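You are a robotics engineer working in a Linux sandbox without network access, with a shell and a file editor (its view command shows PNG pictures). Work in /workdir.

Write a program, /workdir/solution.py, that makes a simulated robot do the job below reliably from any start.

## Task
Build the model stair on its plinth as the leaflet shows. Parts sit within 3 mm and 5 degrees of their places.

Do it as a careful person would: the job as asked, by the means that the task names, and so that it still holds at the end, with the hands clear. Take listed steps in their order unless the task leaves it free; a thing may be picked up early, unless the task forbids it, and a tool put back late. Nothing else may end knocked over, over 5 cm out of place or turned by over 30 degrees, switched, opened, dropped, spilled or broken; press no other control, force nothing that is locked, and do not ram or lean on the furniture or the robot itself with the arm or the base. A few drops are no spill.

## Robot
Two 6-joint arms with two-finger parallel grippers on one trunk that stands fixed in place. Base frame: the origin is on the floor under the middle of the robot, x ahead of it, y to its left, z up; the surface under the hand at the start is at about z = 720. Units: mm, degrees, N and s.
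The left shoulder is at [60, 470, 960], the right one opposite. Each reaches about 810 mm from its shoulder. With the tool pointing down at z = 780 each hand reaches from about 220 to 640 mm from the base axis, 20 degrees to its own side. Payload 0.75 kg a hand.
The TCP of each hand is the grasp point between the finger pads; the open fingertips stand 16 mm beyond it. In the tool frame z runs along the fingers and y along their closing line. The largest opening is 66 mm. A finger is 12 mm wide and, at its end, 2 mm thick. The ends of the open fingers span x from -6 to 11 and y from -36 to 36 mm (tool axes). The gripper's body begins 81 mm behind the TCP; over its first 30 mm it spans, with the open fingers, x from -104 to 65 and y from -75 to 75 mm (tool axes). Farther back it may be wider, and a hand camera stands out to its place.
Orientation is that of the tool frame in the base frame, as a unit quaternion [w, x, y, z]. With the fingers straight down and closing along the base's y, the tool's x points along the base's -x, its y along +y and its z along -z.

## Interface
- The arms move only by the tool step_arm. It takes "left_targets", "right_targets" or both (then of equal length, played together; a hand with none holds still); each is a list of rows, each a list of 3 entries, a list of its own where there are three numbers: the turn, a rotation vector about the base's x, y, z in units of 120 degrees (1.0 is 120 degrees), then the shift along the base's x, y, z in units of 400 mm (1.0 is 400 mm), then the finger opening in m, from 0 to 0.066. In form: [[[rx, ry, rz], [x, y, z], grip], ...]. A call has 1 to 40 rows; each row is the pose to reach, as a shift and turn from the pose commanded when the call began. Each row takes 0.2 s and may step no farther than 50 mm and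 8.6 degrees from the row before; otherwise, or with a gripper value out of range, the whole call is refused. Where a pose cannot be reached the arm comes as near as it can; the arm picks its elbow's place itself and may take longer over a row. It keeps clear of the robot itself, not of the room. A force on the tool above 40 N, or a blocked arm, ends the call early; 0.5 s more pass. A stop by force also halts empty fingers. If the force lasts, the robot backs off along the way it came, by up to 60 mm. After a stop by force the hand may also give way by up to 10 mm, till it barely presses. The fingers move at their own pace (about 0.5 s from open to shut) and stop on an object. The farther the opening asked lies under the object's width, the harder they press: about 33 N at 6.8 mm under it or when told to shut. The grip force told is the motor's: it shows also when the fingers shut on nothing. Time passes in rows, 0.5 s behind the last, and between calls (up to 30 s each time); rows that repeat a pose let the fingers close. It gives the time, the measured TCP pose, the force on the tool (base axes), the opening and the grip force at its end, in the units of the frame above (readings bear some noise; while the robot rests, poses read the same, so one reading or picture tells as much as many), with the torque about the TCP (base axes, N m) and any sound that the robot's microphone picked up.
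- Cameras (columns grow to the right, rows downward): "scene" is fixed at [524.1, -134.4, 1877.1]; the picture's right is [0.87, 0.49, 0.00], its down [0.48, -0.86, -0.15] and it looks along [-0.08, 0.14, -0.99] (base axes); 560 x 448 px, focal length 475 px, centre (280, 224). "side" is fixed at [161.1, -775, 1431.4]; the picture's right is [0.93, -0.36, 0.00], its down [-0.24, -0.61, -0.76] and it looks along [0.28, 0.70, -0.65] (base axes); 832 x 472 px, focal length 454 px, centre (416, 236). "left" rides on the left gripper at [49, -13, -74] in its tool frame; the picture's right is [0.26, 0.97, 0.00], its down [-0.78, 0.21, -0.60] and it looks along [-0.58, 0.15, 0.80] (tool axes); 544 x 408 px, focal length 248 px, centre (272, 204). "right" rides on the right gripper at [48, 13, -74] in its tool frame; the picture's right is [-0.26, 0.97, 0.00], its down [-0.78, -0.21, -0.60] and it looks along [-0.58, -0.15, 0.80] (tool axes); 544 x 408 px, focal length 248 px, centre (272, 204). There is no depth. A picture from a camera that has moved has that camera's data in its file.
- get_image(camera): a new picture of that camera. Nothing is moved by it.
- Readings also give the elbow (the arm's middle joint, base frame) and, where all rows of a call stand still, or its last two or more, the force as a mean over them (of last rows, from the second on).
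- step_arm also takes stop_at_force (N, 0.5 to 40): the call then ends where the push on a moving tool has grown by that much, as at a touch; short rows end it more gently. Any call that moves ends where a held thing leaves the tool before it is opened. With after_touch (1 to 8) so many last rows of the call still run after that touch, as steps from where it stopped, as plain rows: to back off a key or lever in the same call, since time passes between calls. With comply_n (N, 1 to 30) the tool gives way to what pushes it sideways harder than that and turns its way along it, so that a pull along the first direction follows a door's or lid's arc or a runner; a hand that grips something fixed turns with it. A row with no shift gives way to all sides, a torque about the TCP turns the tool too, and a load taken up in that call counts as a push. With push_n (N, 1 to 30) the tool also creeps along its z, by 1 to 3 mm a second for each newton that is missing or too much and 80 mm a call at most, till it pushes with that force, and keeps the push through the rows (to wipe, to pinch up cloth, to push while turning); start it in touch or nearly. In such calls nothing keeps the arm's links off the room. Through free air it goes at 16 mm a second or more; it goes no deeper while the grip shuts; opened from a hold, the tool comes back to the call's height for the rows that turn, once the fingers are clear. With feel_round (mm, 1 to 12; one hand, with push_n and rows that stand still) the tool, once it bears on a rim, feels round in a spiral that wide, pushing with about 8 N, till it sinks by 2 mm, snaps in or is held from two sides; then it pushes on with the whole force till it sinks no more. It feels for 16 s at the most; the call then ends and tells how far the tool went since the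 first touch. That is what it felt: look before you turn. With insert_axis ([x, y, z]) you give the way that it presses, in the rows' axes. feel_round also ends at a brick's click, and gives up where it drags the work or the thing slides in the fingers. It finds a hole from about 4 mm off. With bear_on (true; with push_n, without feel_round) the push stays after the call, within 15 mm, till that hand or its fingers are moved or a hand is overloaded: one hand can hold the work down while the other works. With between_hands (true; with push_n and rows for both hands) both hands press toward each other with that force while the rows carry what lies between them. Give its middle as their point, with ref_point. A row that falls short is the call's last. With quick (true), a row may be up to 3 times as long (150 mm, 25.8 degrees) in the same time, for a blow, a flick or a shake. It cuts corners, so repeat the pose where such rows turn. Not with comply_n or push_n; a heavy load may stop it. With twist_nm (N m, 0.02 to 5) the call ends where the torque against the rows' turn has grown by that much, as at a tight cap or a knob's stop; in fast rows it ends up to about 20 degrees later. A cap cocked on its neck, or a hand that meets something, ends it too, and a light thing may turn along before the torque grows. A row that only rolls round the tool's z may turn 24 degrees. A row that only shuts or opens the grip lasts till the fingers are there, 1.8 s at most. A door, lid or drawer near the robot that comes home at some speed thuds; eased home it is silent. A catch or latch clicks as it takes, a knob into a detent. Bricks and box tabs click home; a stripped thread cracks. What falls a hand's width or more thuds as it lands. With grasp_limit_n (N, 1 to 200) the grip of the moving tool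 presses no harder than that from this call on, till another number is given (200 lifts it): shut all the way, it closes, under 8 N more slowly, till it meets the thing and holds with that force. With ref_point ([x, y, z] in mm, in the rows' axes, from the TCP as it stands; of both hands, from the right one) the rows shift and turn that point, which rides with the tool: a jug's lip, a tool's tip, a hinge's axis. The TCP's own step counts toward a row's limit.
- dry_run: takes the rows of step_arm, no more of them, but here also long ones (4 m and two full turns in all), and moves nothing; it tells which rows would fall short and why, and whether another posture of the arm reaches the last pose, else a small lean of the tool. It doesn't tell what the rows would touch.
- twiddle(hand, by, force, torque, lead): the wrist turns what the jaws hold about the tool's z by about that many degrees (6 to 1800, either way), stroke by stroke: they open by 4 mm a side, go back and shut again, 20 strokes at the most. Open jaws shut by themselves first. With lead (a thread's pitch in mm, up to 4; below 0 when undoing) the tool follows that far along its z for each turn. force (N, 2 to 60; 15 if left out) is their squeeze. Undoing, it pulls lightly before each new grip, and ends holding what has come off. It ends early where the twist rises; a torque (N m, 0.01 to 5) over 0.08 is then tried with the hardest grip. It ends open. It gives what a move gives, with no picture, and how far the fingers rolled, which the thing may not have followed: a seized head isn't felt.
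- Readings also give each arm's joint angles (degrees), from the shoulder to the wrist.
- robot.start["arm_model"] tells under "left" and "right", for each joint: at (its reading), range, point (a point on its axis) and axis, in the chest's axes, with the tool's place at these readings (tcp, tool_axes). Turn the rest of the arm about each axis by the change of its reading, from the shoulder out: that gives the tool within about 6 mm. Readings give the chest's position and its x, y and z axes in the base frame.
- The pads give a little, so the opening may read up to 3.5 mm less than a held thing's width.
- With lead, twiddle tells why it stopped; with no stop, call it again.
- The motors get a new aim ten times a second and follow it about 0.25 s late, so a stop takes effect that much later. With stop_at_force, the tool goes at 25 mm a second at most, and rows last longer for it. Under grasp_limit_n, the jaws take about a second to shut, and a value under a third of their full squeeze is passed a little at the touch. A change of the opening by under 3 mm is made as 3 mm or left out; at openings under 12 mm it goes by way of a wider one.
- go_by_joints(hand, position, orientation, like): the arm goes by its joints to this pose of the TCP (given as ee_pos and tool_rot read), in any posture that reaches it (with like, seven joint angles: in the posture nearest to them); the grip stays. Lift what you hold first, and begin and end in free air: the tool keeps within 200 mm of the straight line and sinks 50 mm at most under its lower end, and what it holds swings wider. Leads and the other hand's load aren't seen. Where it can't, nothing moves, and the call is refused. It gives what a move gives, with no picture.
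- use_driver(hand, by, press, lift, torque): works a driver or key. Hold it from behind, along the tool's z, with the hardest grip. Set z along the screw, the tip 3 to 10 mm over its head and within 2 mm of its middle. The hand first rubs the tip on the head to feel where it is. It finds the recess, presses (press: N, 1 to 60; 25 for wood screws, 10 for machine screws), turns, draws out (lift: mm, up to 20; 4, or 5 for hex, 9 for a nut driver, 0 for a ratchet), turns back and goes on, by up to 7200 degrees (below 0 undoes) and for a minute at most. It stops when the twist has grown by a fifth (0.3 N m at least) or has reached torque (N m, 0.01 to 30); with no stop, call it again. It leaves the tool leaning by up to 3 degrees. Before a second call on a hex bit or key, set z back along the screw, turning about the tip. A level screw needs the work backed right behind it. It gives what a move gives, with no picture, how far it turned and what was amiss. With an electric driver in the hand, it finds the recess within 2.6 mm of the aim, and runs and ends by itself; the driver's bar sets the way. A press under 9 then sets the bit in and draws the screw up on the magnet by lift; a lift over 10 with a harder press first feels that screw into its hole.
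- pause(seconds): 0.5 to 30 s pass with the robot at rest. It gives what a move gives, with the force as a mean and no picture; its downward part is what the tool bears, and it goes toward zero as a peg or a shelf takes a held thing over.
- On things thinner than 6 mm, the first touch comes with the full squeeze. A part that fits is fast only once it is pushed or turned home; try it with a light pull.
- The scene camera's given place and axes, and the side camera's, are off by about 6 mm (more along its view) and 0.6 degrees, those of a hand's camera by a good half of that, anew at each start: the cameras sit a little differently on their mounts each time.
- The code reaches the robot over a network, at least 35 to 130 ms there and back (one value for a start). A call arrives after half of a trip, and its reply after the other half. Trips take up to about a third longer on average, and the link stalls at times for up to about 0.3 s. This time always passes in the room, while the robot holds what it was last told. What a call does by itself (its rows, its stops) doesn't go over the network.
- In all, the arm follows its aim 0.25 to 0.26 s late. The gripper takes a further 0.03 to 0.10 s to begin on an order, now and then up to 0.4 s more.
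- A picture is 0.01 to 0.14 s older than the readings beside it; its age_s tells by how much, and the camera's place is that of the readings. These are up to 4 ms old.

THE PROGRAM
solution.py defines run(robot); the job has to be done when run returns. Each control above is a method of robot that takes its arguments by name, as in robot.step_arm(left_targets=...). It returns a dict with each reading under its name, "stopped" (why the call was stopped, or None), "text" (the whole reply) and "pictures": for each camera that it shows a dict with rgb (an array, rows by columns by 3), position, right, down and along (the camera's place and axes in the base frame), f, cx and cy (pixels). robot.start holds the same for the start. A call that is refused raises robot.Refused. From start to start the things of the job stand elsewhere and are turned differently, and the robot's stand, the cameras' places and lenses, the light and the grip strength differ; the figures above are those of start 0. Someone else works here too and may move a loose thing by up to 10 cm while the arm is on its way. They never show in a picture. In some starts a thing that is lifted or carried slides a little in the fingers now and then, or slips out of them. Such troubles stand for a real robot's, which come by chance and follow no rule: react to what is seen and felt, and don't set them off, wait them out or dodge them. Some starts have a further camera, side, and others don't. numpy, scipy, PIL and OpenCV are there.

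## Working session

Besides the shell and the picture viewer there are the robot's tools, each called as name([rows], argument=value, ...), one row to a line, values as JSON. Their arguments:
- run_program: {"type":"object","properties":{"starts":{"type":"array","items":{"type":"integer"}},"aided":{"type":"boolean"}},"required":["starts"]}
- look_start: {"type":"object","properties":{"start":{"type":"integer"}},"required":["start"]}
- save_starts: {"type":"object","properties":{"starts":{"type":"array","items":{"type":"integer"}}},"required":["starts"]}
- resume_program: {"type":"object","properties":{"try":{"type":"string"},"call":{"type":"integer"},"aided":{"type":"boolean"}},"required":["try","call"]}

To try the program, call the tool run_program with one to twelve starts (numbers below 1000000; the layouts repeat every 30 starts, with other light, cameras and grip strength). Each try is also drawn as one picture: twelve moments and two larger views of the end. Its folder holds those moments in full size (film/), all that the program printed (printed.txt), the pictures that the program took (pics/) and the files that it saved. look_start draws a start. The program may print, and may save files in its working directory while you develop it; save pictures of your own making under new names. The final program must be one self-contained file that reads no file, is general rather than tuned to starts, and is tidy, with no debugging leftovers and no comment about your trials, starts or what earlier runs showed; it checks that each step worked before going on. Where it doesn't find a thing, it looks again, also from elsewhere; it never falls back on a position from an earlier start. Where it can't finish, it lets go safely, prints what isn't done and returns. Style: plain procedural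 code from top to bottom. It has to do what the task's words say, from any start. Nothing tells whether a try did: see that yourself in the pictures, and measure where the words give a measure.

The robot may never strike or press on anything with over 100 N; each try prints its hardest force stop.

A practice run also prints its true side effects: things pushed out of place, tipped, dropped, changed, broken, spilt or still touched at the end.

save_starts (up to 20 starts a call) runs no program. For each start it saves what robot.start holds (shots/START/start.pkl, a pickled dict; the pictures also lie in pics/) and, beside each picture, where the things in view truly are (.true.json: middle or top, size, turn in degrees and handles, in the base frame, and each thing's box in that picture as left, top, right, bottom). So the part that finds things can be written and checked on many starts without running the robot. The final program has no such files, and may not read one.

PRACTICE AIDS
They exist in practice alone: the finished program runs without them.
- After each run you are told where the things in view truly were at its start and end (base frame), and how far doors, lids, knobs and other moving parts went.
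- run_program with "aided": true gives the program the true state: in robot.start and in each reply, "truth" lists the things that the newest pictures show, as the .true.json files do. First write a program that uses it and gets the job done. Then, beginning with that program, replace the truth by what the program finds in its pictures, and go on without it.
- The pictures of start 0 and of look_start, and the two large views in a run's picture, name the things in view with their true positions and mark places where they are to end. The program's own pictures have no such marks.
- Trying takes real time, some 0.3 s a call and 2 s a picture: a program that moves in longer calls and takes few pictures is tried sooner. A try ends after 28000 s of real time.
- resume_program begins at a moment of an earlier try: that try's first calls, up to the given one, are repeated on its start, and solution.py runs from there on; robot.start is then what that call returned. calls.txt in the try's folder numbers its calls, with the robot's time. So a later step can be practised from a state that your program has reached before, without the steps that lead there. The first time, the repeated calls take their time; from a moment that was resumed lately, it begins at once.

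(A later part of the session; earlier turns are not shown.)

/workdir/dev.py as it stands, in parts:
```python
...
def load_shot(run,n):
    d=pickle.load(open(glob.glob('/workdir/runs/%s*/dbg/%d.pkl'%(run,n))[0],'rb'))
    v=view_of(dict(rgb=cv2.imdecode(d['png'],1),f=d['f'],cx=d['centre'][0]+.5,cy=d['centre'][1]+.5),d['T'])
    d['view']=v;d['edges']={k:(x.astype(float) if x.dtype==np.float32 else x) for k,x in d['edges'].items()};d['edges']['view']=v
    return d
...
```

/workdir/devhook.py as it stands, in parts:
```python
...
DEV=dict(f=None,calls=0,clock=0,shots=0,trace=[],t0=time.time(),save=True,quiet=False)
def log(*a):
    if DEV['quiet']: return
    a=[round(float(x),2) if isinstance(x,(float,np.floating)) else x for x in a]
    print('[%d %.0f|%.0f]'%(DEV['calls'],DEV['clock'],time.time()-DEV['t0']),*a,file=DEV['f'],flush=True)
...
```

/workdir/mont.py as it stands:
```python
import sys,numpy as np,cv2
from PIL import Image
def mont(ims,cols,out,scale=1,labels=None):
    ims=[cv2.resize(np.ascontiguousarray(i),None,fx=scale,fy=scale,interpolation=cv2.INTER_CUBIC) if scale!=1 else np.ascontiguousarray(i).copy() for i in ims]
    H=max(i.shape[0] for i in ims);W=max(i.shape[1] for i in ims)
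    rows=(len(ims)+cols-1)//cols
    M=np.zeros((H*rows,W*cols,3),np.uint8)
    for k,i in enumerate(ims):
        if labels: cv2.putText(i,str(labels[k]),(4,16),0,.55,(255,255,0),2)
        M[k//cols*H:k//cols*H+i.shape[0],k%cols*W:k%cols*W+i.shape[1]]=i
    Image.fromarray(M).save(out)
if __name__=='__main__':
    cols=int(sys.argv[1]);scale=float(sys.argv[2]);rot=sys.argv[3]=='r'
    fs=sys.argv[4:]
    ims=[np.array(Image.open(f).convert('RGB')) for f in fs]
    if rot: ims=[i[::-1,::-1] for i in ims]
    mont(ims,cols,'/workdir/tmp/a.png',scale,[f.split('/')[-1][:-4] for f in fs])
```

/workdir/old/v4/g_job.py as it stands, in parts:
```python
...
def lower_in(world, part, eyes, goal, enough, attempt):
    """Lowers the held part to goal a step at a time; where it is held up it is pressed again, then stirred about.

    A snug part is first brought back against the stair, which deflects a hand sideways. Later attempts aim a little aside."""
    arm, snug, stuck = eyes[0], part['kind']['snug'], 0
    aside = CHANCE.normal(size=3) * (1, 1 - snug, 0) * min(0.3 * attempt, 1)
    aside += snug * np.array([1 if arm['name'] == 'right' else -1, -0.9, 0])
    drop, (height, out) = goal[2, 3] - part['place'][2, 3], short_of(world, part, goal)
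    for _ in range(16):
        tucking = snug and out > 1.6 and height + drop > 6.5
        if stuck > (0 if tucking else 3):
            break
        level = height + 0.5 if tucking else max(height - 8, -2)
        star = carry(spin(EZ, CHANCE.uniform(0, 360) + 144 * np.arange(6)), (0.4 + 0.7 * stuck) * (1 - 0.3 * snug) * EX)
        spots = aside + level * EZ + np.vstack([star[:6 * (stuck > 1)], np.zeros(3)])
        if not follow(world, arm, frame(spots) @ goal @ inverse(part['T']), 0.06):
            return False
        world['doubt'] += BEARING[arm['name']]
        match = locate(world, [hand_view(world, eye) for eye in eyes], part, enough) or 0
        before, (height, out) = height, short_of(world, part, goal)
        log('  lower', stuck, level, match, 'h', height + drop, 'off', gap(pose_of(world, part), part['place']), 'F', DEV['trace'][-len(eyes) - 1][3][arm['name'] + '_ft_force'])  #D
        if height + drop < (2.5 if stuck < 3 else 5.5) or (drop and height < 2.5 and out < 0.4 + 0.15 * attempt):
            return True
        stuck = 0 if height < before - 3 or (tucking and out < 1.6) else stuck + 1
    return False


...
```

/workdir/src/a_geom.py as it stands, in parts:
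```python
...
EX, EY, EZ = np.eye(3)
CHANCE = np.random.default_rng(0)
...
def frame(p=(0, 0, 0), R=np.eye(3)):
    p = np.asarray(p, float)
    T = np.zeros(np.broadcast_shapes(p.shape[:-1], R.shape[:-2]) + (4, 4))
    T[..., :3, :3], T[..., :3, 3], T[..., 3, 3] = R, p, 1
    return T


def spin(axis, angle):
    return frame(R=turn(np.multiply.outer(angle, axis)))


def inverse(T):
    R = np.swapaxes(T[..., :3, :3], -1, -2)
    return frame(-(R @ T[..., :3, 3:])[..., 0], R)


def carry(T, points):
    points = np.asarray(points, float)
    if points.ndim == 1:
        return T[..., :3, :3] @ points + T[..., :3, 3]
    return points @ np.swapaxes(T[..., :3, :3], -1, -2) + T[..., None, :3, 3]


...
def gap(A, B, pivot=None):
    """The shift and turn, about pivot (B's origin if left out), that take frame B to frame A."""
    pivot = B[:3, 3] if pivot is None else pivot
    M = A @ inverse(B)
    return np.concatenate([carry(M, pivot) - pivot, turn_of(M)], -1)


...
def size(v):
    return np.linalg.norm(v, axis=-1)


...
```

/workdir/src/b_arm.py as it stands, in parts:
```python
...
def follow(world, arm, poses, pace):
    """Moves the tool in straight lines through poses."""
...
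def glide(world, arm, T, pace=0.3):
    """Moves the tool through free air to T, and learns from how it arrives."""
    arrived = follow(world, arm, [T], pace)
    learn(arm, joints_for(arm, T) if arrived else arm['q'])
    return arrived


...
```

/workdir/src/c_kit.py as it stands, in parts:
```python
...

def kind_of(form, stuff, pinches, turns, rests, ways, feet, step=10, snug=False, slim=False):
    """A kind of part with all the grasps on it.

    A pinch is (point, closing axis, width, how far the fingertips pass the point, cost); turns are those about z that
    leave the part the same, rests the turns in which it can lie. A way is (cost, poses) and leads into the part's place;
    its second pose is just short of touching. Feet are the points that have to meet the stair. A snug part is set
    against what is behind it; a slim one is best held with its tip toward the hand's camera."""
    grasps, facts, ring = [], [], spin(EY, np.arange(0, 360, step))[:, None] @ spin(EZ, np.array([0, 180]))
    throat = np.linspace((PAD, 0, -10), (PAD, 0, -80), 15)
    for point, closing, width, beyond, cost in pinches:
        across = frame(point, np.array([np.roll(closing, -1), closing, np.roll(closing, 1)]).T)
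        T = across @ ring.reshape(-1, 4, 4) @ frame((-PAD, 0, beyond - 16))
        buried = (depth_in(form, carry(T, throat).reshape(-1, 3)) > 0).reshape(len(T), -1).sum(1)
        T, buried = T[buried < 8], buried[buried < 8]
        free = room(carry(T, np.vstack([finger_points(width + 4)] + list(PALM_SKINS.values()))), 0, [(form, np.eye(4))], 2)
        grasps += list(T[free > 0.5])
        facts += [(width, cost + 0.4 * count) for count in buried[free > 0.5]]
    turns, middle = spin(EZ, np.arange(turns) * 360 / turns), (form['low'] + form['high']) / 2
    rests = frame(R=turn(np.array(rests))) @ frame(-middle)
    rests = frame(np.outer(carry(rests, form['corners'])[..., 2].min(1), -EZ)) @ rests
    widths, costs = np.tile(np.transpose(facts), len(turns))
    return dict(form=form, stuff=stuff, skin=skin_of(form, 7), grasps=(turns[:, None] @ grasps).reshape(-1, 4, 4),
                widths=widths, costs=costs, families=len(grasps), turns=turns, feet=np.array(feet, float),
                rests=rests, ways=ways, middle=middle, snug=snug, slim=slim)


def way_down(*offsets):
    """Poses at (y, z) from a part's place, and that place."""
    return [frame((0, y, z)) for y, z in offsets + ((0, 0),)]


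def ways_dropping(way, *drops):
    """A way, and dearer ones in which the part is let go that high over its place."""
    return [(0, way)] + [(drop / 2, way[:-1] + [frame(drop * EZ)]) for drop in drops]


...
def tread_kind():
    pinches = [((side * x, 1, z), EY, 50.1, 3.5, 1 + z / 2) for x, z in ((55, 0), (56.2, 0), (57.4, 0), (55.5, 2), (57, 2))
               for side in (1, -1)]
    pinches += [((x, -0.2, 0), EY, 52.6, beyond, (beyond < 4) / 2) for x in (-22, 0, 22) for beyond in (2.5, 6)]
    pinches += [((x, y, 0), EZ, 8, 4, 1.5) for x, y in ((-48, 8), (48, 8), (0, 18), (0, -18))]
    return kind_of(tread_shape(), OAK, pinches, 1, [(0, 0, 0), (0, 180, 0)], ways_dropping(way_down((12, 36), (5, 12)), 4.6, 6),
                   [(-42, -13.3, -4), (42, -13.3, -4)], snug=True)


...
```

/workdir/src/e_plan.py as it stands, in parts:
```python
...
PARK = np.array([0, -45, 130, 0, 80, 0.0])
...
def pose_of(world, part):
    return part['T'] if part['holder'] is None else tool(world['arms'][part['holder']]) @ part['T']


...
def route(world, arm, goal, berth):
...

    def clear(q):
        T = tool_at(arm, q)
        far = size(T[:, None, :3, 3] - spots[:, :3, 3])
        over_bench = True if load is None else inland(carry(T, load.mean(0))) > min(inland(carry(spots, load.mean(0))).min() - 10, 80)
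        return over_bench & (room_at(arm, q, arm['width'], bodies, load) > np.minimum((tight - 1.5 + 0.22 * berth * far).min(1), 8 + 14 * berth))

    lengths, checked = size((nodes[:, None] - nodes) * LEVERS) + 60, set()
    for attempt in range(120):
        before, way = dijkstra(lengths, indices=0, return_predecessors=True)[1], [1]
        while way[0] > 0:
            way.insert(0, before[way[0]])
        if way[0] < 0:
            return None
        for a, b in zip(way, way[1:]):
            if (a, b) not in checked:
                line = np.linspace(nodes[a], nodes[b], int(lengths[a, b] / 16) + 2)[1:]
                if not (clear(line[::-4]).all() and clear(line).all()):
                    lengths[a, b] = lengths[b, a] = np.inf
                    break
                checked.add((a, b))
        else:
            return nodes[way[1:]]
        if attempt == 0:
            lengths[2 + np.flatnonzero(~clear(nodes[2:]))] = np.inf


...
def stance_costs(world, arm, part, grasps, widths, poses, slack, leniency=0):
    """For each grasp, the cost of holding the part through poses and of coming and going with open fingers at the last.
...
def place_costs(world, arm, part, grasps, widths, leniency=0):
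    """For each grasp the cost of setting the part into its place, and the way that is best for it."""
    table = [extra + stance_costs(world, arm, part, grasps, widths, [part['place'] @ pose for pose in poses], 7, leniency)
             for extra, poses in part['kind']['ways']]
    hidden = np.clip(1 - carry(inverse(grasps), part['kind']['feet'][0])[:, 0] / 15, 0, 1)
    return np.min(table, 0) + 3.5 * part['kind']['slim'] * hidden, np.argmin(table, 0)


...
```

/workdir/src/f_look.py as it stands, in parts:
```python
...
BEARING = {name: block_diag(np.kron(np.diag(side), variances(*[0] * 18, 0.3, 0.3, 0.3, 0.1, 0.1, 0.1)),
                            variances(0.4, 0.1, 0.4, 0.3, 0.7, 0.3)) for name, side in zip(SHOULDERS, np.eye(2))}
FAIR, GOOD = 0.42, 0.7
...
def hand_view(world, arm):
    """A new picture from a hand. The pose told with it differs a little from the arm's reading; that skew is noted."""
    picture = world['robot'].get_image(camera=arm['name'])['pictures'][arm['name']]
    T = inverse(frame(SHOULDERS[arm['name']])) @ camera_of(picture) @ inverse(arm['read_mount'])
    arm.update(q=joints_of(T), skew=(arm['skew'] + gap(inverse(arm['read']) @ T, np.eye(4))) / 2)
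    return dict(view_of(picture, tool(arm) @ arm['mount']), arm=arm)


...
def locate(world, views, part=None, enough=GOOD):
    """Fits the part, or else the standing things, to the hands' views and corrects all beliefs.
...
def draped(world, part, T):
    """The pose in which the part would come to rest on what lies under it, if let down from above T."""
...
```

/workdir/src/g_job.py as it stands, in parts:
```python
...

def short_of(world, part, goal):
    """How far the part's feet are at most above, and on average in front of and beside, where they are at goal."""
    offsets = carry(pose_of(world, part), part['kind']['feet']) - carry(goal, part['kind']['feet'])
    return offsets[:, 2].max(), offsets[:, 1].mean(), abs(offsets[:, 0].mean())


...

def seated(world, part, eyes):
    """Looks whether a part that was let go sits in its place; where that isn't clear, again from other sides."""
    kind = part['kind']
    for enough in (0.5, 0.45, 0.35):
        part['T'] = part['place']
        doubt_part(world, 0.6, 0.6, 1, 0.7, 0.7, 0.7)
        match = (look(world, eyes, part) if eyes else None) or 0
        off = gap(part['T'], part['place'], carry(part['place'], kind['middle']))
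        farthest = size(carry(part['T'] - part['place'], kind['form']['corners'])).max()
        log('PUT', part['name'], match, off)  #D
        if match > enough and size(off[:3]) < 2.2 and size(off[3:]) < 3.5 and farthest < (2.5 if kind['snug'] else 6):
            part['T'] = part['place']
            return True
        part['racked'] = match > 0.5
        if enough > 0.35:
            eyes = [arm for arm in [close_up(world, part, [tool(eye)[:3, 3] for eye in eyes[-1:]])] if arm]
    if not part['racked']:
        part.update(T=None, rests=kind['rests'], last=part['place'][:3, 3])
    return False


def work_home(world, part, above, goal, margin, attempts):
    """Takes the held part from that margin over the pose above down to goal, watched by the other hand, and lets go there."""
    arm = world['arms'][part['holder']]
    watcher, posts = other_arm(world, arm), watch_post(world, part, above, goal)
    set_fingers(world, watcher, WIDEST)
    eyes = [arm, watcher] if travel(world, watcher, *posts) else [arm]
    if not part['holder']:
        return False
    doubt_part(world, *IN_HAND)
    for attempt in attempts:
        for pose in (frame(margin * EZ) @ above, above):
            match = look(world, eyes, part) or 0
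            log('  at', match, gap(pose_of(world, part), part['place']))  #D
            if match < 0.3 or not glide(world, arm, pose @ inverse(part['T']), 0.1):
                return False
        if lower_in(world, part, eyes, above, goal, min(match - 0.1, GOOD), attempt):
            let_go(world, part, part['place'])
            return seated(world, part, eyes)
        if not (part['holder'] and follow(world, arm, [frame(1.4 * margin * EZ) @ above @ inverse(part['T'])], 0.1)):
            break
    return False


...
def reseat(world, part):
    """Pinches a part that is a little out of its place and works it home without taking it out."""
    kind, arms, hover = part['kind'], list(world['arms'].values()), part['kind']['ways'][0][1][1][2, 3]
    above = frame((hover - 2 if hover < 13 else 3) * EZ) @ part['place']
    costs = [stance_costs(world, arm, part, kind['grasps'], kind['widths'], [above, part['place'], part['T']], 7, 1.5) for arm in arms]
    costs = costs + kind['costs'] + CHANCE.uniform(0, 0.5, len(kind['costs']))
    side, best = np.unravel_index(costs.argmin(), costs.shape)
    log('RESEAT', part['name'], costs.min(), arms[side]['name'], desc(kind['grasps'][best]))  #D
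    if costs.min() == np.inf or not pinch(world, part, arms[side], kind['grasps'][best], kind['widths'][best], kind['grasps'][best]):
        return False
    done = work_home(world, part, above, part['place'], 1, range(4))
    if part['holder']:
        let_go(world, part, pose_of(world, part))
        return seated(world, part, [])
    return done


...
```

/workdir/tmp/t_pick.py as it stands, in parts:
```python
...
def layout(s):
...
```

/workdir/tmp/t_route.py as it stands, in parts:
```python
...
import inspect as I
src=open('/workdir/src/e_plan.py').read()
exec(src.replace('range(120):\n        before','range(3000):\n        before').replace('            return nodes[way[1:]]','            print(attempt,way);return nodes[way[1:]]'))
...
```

View /workdir/tmp/a.png

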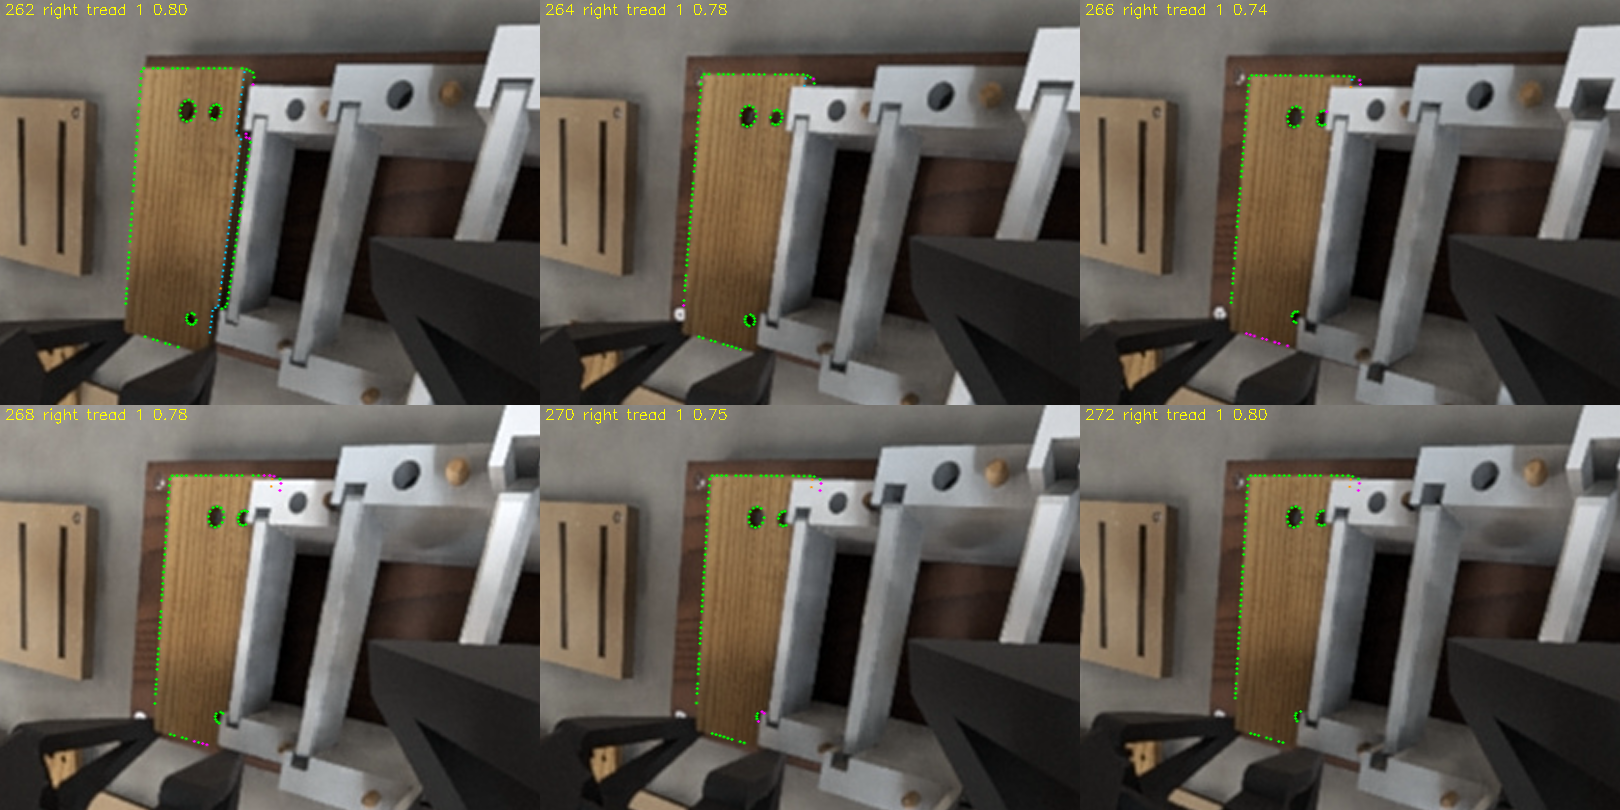

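```bash
cd /workdir; grep -H LOST runs/0{2,3}*/log.txt | cut -c1-150; ls runs | tail -50 | tr '\n' ' '; du -sh runs; df -h . | tail -1
```

```text
runs/030_start6/log.txt:[621 1161|729] LOST tread 3 0.0 [ 17.41 -34.31 134.31]
runs/035_start3/log.txt:[679 1268|751] LOST tread 3 0.0 [-127.08  126.48  115.65]
runs/036_start40/log.txt:[82 238|131] LOST bored string 0.0 [ 109.93 -196.53   97.73]
017_start0 018_start0 019_start0 019_start33 019_start64 020_start0 021_start0 022_start0 023_start0 024_start0 025_start0 025_start3 026_start0 026_start3 027_start3 028_start3 029_start3 030_start1 030_start2 030_start6 030_start8 031_start0 031_start3 032_start0 033_start1 033_start6 034_start0 034_start11 034_start14 034_start4 034_start5 034_start7 035_start10 035_start12 035_start2 035_start3 035_start8 035_start9 036_start13 036_start24 036_start26 036_start40 036_start42 036_start63 037_start15 037_start16 037_start17 037_start18 037_start19 037_start20 7.0G	runs
/dev/vda        252G  8.9G   73G  11% /
```

```bash
cd /workdir; python3 - <<'E'
import re
def sub(f,a,b):
    s=open(f).read();assert s.count(a)==1,(f,a,s.count(a));open(f,'w').write(s.replace(a,b))
sub('src/e_plan.py',"    for attempt in range(120):\n        before, way","    for attempt in range(300):\n        before, way")
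sub('src/e_plan.py',"""                    lengths[a, b] = lengths[b, a] = np.inf
""","""                    lengths[a, b] = lengths[b, a] = np.inf
                    lengths[:, [a, b]] += 25
""")
sub('src/c_kit.py',"step=10, snug=False, slim=False):","step=10, slim=False, dropped=False):")
sub('src/c_kit.py',"""Feet are the points that have to meet the stair. A snug part is set
    against what is behind it; a slim one is best held with its tip toward the hand's camera.""","""Feet are the points that have to meet the stair. A slim part is best
    held with its tip toward the hand's camera; a dropped one is lined up and let go without touching the stair.""")
sub('src/c_kit.py',"step=10, slim=False, dropped=False):","step=10, snug=False, slim=False, dropped=False):")
sub('src/c_kit.py',"snug=snug, slim=slim)","snug=snug, slim=slim, dropped=dropped)")
sub('src/c_kit.py',"""[(0, 0, 0), (0, 180, 0)], ways_dropping(way_down((12, 36), (5, 12)), 4.6, 6),
                   [(-42, -13.3, -4), (42, -13.3, -4)], snug=True)""","""[(0, 0, 0), (0, 180, 0)], [(0, way_down((12, 36), (5, 14), (-0.2, 10.5))[:3])],
                   [(-42, -13.3, -4), (42, -13.3, -4)], dropped=True)""")
sub('src/e_plan.py',"""    return np.min(table, 0) + 3.5 * part['kind']['slim'] * hidden, np.argmin(table, 0)""",
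"""    propped = part['kind']['dropped'] * np.abs(grasps[:, 2, 1])
    return np.min(table, 0) + 3.5 * part['kind']['slim'] * hidden + 30 * propped, np.argmin(table, 0)""")
s=open('src/g_job.py').read()
a=s.index('def short_of');b=s.index('def seated')
s=s[:a]+'''def short_of(world, part, eyes, goal, enough):
    """Looks how far each of the held part's feet is from where it is at goal."""
    world['doubt'] += BEARING[part['holder']]
    match = locate(world, [hand_view(world, eye) for eye in eyes], part, enough) or 0
    log('  lower', match, 'off', gap(pose_of(world, part), part['place']), 'F', DEV['trace'][-len(eyes) - 1][3][part['holder'] + '_ft_force'])  #D
    return carry(pose_of(world, part) - goal, part['kind']['feet'])


def line_up(world, part, eyes, goal, enough, attempt):
    """Moves the held part to goal again and again until it is seen to hang just there."""
    for _ in range(7):
        if not glide(world, eyes[0], goal @ inverse(part['T']), 0.06):
            return False
        offsets = short_of(world, part, eyes, goal, enough)
        if size(offsets[:, :2]).max() < 0.7 + 0.1 * attempt and offsets[:, 2].max() < 2.5:
            return True
    return False


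def lower_in(world, part, eyes, above, goal, enough, attempt):
    """Lowers the held part from above to goal a step at a time. It gives up on a rim; further in it stirs the part about.

    A snug part is first brought back against the stair. Later attempts aim a little aside."""
    arm, snug, stuck = eyes[0], part['kind']['snug'], 0
    aside = CHANCE.normal(size=3) * (1, 1 - snug, 0) * min(0.3 * attempt, 1.2) + snug * np.array([-0.5, -0.9, 0])
    drop, mouth = goal[2, 3] - part['place'][2, 3], above[2, 3] - goal[2, 3] - 7
    _, out, height = carry(pose_of(world, part) - goal, part['kind']['feet']).max(0)
    for _ in range(16):
        tucking = snug and out > 1.6 and height > 6.5
        if stuck > (0 if tucking or height > max(mouth, 7.5 - drop) else 3):
            break
        level = height + 0.5 if tucking else max(height - (8 if height < mouth else 7), -2)
        star = carry(spin(EZ, CHANCE.uniform(0, 360) + 144 * np.arange(6)), (0.4 + 0.7 * stuck) * EX)
        spots = aside + level * EZ + np.vstack([star[:6 * (stuck > 1 and not snug)], np.zeros(3)])
        if not follow(world, arm, frame(spots) @ goal @ inverse(part['T']), 0.06):
            return False
        before, (_, out, height) = height, short_of(world, part, eyes, goal, enough).max(0)
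        log('    level', stuck, level, 'h', height + drop)  #D
        if height < 2.5 + max(stuck * (1 - 0.3 * snug) - drop, 0):
            return True
        stuck = 0 if height < before - 3 or (tucking and out < 1.6) else stuck + 1 + snug * stuck
    return False


'''+s[b:]
open('src/g_job.py','w').write(s)
sub('src/g_job.py',"farthest < (2.5 if kind['snug'] else 6)","farthest < (2.5 if kind['snug'] or kind['dropped'] else 6)")
sub('src/g_job.py',"""        if lower_in(world, part, eyes, above, goal, min(match - 0.1, GOOD), attempt):
""","""        enough = min(match - 0.1, GOOD)
        if (line_up(world, part, eyes, goal, enough, attempt) if part['kind']['dropped'] else
                lower_in(world, part, eyes, above, goal, enough, attempt)):
""")
sub('src/g_job.py',"""    kind, arms, hover = part['kind'], list(world['arms'].values()), part['kind']['ways'][0][1][1][2, 3]
    above = frame((hover - 2 if hover < 13 else 3) * EZ) @ part['place']
    costs = [stance_costs(world, arm, part, kind['grasps'], kind['widths'], [above, part['place'], part['T']], 7, 1.5) for arm in arms]
""","""    kind, arms, goal = part['kind'], list(world['arms'].values()), part['place'] @ part['kind']['ways'][0][1][2]
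    above = frame(np.clip(carry(part['T'] - goal, kind['feet'])[:, 2].max() + 2, 3, 12) * EZ) @ goal
    costs = [stance_costs(world, arm, part, kind['grasps'], kind['widths'], [above, goal, part['T']], 7, 1.5) for arm in arms]
""")
sub('src/g_job.py',"work_home(world, part, above, part['place'], 1, range(4))","work_home(world, part, above, goal, 1, range(4))")
E
grep -n "def way_down" -A8 src/c_kit.py; python3 tmp/seq.py "plain" 036 037 | head -20; cat tmp/seq.py
```

```text
96:def way_down(*offsets):
97-    """Poses at (y, z) from a part's place, and that place."""
98-    return [frame((0, y, z)) for y, z in offsets + ((0, 0),)]
99-
100-
101-def ways_dropping(way, *drops):
102-    """A way, and dearer ones in which the part is let go that high over its place."""
103-    return [(0, way)] + [(drop / 2, way[:-1] + [frame(drop * EZ)]) for drop in drops]
104-
036_start24 plain string 11(3,1) 11(3,1) 11(3,0) 11(4,2) | 9(0,1) 10(1,2) | 7(0,1) 1(-0,0) P
037_start18 plain string 11(2,0) 11(3,-0) | 10(2,1) | 10(2,-0) 10(2,-0) | 6(-0,0) 0(-0,-0) P
037_start19 plain string 10(3,0) 10(3,1) | 11(2,-1) 10(3,0) | 10(0,1) 9(1,1) | 5(0,-0) 0(0,1) P
import sys,glob,re,collections
name=sys.argv[1]
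for pat in sys.argv[2:]:
  for d in sorted(glob.glob('/workdir/runs/%s*/'%pat)):
    L=[m[1] for m in (re.match(r'\[\d+ \d+\|\d+\] (.*)',l) for l in open(d+'log.txt')) if m and re.match('STATE|  lower|  at|PUT|PLAN|FINI',m[1])]
    st=None;out=[]
    for t in L:
        if t.startswith(('STATE','FINI')):
            if st and st.startswith(name) and sum(o[0] in '0123456789-' for o in out)>6: print(d.split('/')[-2],st,' '.join(out))
            st=t[6:].split(' call')[0];out=[]
        if t.startswith('  lower'):
            v=[float(x) for x in re.findall(r'-?\d+\.?\d*',t.split(' h ')[1])];out.append('%.0f(%.0f,%.0f)'%(v[0],v[1],v[2]))
        if t.startswith('  at') and out and out[-1]!='|': out.append('|')
        if t.startswith('PUT'): out.append('P')
```

```bash
cd /workdir; cat > tmp/ed.py <<'E'
def sub(f,a,b):
    f='/workdir/src/'+[n for n in __import__('os').listdir('/workdir/src') if n.startswith(f)][0]
    s=open(f).read();assert s.count(a)==1,(f,a,s.count(a));open(f,'w').write(s.replace(a,b))
def between(f,a,b,new):
    f='/workdir/src/'+[n for n in __import__('os').listdir('/workdir/src') if n.startswith(f)][0]
    s=open(f).read();i=s.index(a);j=s.index(b,i) if b else len(s);open(f,'w').write(s[:i]+new+s[j:])
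E
python3 - <<'E'
import sys;sys.path.insert(0,'/workdir/tmp')
from ed import *
between('c','def way_down','def ways_dropping','''def way_down(first, above, last=(0, 0)):
    """Three poses, each at (y, z) from a part's place."""
    return [frame((0, y, z)) for y, z in (first, above, last)]


''')
sub('c',"(-0.2, 10.5))[:3])]","(-0.2, 10.5)))]")
sub('g',"snug * np.array([-0.5, -0.9, 0])","snug * np.array([1 if arm['name'] == 'right' else -1, -0.9, 0])")
sub('g',"""    log('  lower', match, 'off', gap(pose_of(world, part), part['place']), 'F', DEV['trace'][-len(eyes) - 1][3][part['holder'] + '_ft_force'])  #D
""","""    log('  lower', *DEV.pop('step', (0, 0)), match, 'h', carry(pose_of(world, part) - part['place'], part['kind']['feet'])[:, 2].max(), 'off', gap(pose_of(world, part), part['place']), 'F', DEV['trace'][-len(eyes) - 1][3][part['holder'] + '_ft_force'])  #D
""")
sub('g',"""        before, (_, out, height) = height, short_of(world, part, eyes, goal, enough).max(0)
        log('    level', stuck, level, 'h', height + drop)  #D
""","""        DEV['step'] = stuck, level  #D
        before, (_, out, height) = height, short_of(world, part, eyes, goal, enough).max(0)
""")
sub('g',"    A snug part is first brought back against the stair. Later","    A snug part is first brought back against the stair, which deflects a hand sideways. Later")
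E
cat tmp/t_place.py; cat tmp/t_pick.py | head -30
```

```text
# t_place.py part_index layouts... : the cheapest placing grasps
import sys;sys.path.insert(0,'/workdir');sys.path.insert(0,'/workdir/tmp')
from t_pick import *
def stage(s,k):
    w=layout(s)
    for p in w['parts'][:k]: p.update(T=p['place'],done=True)
    return w,w['parts'][k]
if __name__=='__main__':
  k=int(sys.argv[1])
  for s in map(int,sys.argv[2:]):
    w,p=stage(s,k);kind=p['kind']
    for a in w['arms'].values():
        c,way=place_costs(w,a,p,kind['grasps'],kind['widths']);c=c+kind['costs'];seen=set();out=[]
        for i in np.argsort(c):
            if c[i]==np.inf: break
            g=kind['grasps'][i];ray=unit(kind['feet'][0]-(g@a['mount'])[:3,3])
            key=(kind['widths'][i],round(abs(ray[2])*4),way[i]) if k in range(12,16) else (kind['widths'][i],way[i])
            if key not in seen: seen.add(key);out.append('%.1f w%d %s cos %.2f'%(c[i],way[i],desc(g),abs(ray[2])))
        print(s,a['name'],*out[:6],sep='\n     ')
import sys;sys.path.insert(0,'/workdir')
from dev import *
import json
DEV['quiet']=True
PARTS=parts_list()
def layout(s):
    th=json.load(open('/workdir/shots/%d/pics/000_scene.true.json'%s))['things']
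    st=[t for t in th if t['name']=='plain string'][0]['centre'];o=np.array([st[0],st[1]+309,720])
    w=dict(parts=[dict(p) for p in PARTS],fixed=[(f,np.eye(4)) for f in [PLINTH]+RACKS]);load_state(w,'/workdir/runs/035_start3/st/plain_string.pkl')
    w['parts']=[dict(p) for p in PARTS];w['errors'][:]=0;w['base']=frame(-o);w['furniture']=[(BENCH_TOP,np.eye(4)),(STAND,w['base'])]
    for n,a in w['arms'].items(): a.update(base=w['base']@frame(SHOULDERS[n]),q=PARK.copy())
    r=[t for t in th if t['name']=='handrail'][0];p=w['parts'][16];R=spin(EZ,r['yaw']+90)
    p['T']=frame((np.array(r['centre'])-o)*(1,1,0))@R@frame(-p['kind']['middle']*(1,1,0))
    for p,t in zip(w['parts'][6:10],[t for t in th if t['name']=='tread']): p['T']=frame(np.array(t['centre'])-o)@spin(EZ,t['yaw']+90)
    return w
if __name__=='__main__':
  for s in map(int,sys.argv[1:]) if sys.argv[1:] else range(30):
    w=layout(s);p=w['parts'][16];later=dict(w,parts=[dict(q,T=q['place']) for q in w['parts'][:16]]+w['parts'][16:])
    h,c=easiest_pick(later,p,0);h0,c0=easiest_pick(w,p,0)
    hs,cc=plan(later,p)
    print(s,'later %.1f early %.1f'%(c,c0),'plan %.1f'%cc,hs and ' -> '.join(x[0]['name']+' '+desc(x[1],x[3]) for x in hs),flush=True)
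```

```bash
cd /workdir; cat > tmp/paper.py <<'E'
# paper.py layouts... : the whole job with a perfect arm and perfect sight; reports planning troubles
import sys;sys.path.insert(0,'/workdir');sys.path.insert(0,'/workdir/tmp')
import dev,t_pick,json,time
from dev import *
G=dev.__dict__;OUT=[];W={}
def drive(w,a,path,pace): a['q']=np.array(path[-1]);return True
def set_fingers(w,a,o): a['opening']=o;a['width']=o or W['w']-0.8
_pinch=G['pinch']
def pinch(w,p,a,g,width,r): W['w']=width;return _pinch(w,p,a,g,width,r)
_travel=G['travel']
def travel(w,a,*goals):
    ok=_travel(w,a,*goals)
    if not ok: OUT.append('NOROUTE(%s,%d)'%(sys._getframe(1).f_code.co_name,len(goals)))
    return ok
def log(*a):
    if a[0]=='PLAN' and (a[2]==0 or a[3]>0 or a[2]>=1): OUT.append('%s %.0f%s%s'%(''.join(x[0] for x in a[1].split()),a[4],'/%d'%a[5].count('->') if a[5] and '->' in a[5] else '',' LEN%.1f'%a[3] if a[3] else '')+(' SB%.1f'%a[2] if a[2] else ''))
    if a[0] in('SET DOWN','EARLY'): OUT.append('%s:%s'%(a[0],a[1]))
    if a[0]=='travel' and a[3]<1 and a[4]: OUT.append('b%.1f'%a[3])
def short_of(w,p,eyes,goal,enough): return carry(pose_of(w,p)-goal,p['kind']['feet'])*(1,1,1)
def find(w,p):
    if p['T'] is not None and p['T'][2,2]<0.99: p['T']=draped(w,p,p['T'])
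    return p['T'] is not None
G.update(drive=drive,set_fingers=set_fingers,pinch=pinch,travel=travel,log=log,look=lambda *a:0.8,locate=lambda *a:0.8,short_of=short_of,find=find,mend=lambda *a:None,learn=lambda *a:None,
  watch_post=lambda w,p,a,b:[PARK],build_in=G['_build_in'])
for s in map(int,sys.argv[1:]):
    t=time.time();w=t_pick.layout(s);OUT.clear();G['CHANCE']=np.random.default_rng()
    d=[load_shot(r,3)['poses'] for r in []]
    for p,T in zip(w['parts'][17:],((-228,-47,0),(-197,-262,0))): p['T']=frame(T)
    for a in w['arms'].values(): a.update(held=None,width=66,opening=66)
    for p in w['parts'][16:17]: G['clear_early'](w,p)
    for p in w['parts'][:17]:
        if not G['build_in'](w,p): OUT.append('FAILED '+p['name']);break
    print(s,w['base'][:2,3].round(),'%.0fs'%(time.time()-t),' | '.join(OUT),flush=True)
E
export OMP_NUM_THREADS=1; (timeout 550 python3 tmp/paper.py 15 16 18 22 > tmp/p1.txt 2>&1 &  timeout 550 python3 tmp/paper.py 3 10 24 7 > tmp/p2.txt 2>&1; wait); cat tmp/p1.txt tmp/p2.txt
```

```text
15 [-465.  101.] 112s ps 0 | bs 0 | r1 1 | r2 7/1 | r3 7/1 | r4 7/1 | t1 10/1 | t2 10/1 | t3 10/1 | t4 3 | sp 1 | b0.1 | b0.4 | tp 0 | s1 0 | s2 0 | s3 0 | s4 1 | h 6
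16 [-515.   51.] 72s ps 0 | bs 2 | r1 1 | r2 2 | r3 7/1 | r4 7/1 | t1 4 | t2 6 | t3 10/1 | t4 9/1 | sp 7/1 | tp 0 | s1 2 | s2 1 | s3 1 | s4 1 | h 5
18 [-565.  -49.] 63s ps 7/1 | bs 22/1 | r1 0 | r2 1 | r3 2 | r4 5 | t1 3 | t2 3 | t3 5 | t4 10/1 | sp 7/1 | tp 0 | s1 7/1 | s2 7/1 | s3 3 | s4 3 | h 12/1
22 [-515.    1.] 76s ps 0 | bs 4 | r1 0 | r2 0 | r3 2 | r4 7/1 | t1 3 | t2 4 | t3 10/1 | t4 9/1 | sp 7/1 | tp 0 | s1 3 | s2 2 | s3 2 | s4 2 | h 12/1
3 [-615.    1.] 39s EARLY:handrail | EARLY:handrail | EARLY:handrail | ps 9 | bs 24/2 | r1 3 | r2 8 | r3 17/1 | r4 9/1 | t1 4 | t2 5 | t3 10/1 | t4 10/1 | sp 7/1 | tp 4 | s1 9/1 | s2 8/1 | s3 3 | s4 3 | h 17/1
10 [-565.   51.] 58s ps 0 | bs 9 | r1 3 | r2 10/1 | r3 7/1 | r4 7/1 | t1 4 | t2 10/1 | t3 10/1 | t4 9/1 | sp 7/1 | tp 0 | s1 3 | s2 2 | s3 2 | b0.4 | s4 2 | h 15/2
24 [-465.  -99.] 95s EARLY:handrail | EARLY:handrail | EARLY:handrail | ps 2 | bs 7/1 | r1 0 | r2 0 | r3 0 | r4 0 | t1 4 | t2 16/2 | t3 11/1 | t4 5 | sp 7/1 | tp 0 | s1 1 | s2 2 | s3 3 | s4 3 | h 13/1
7 [-515.  101.] 92s ps 0 | bs 0 | r1 5 | r2 7/1 | r3 7/1 | r4 7/1 | t1 4 | t2 10/1 | t3 10/1 | t4 9/1 | sp 4 | b0.0 | b0.4 | tp 0 | s1 1 | s2 1 | s3 1 | s4 1 | h 12/1
```

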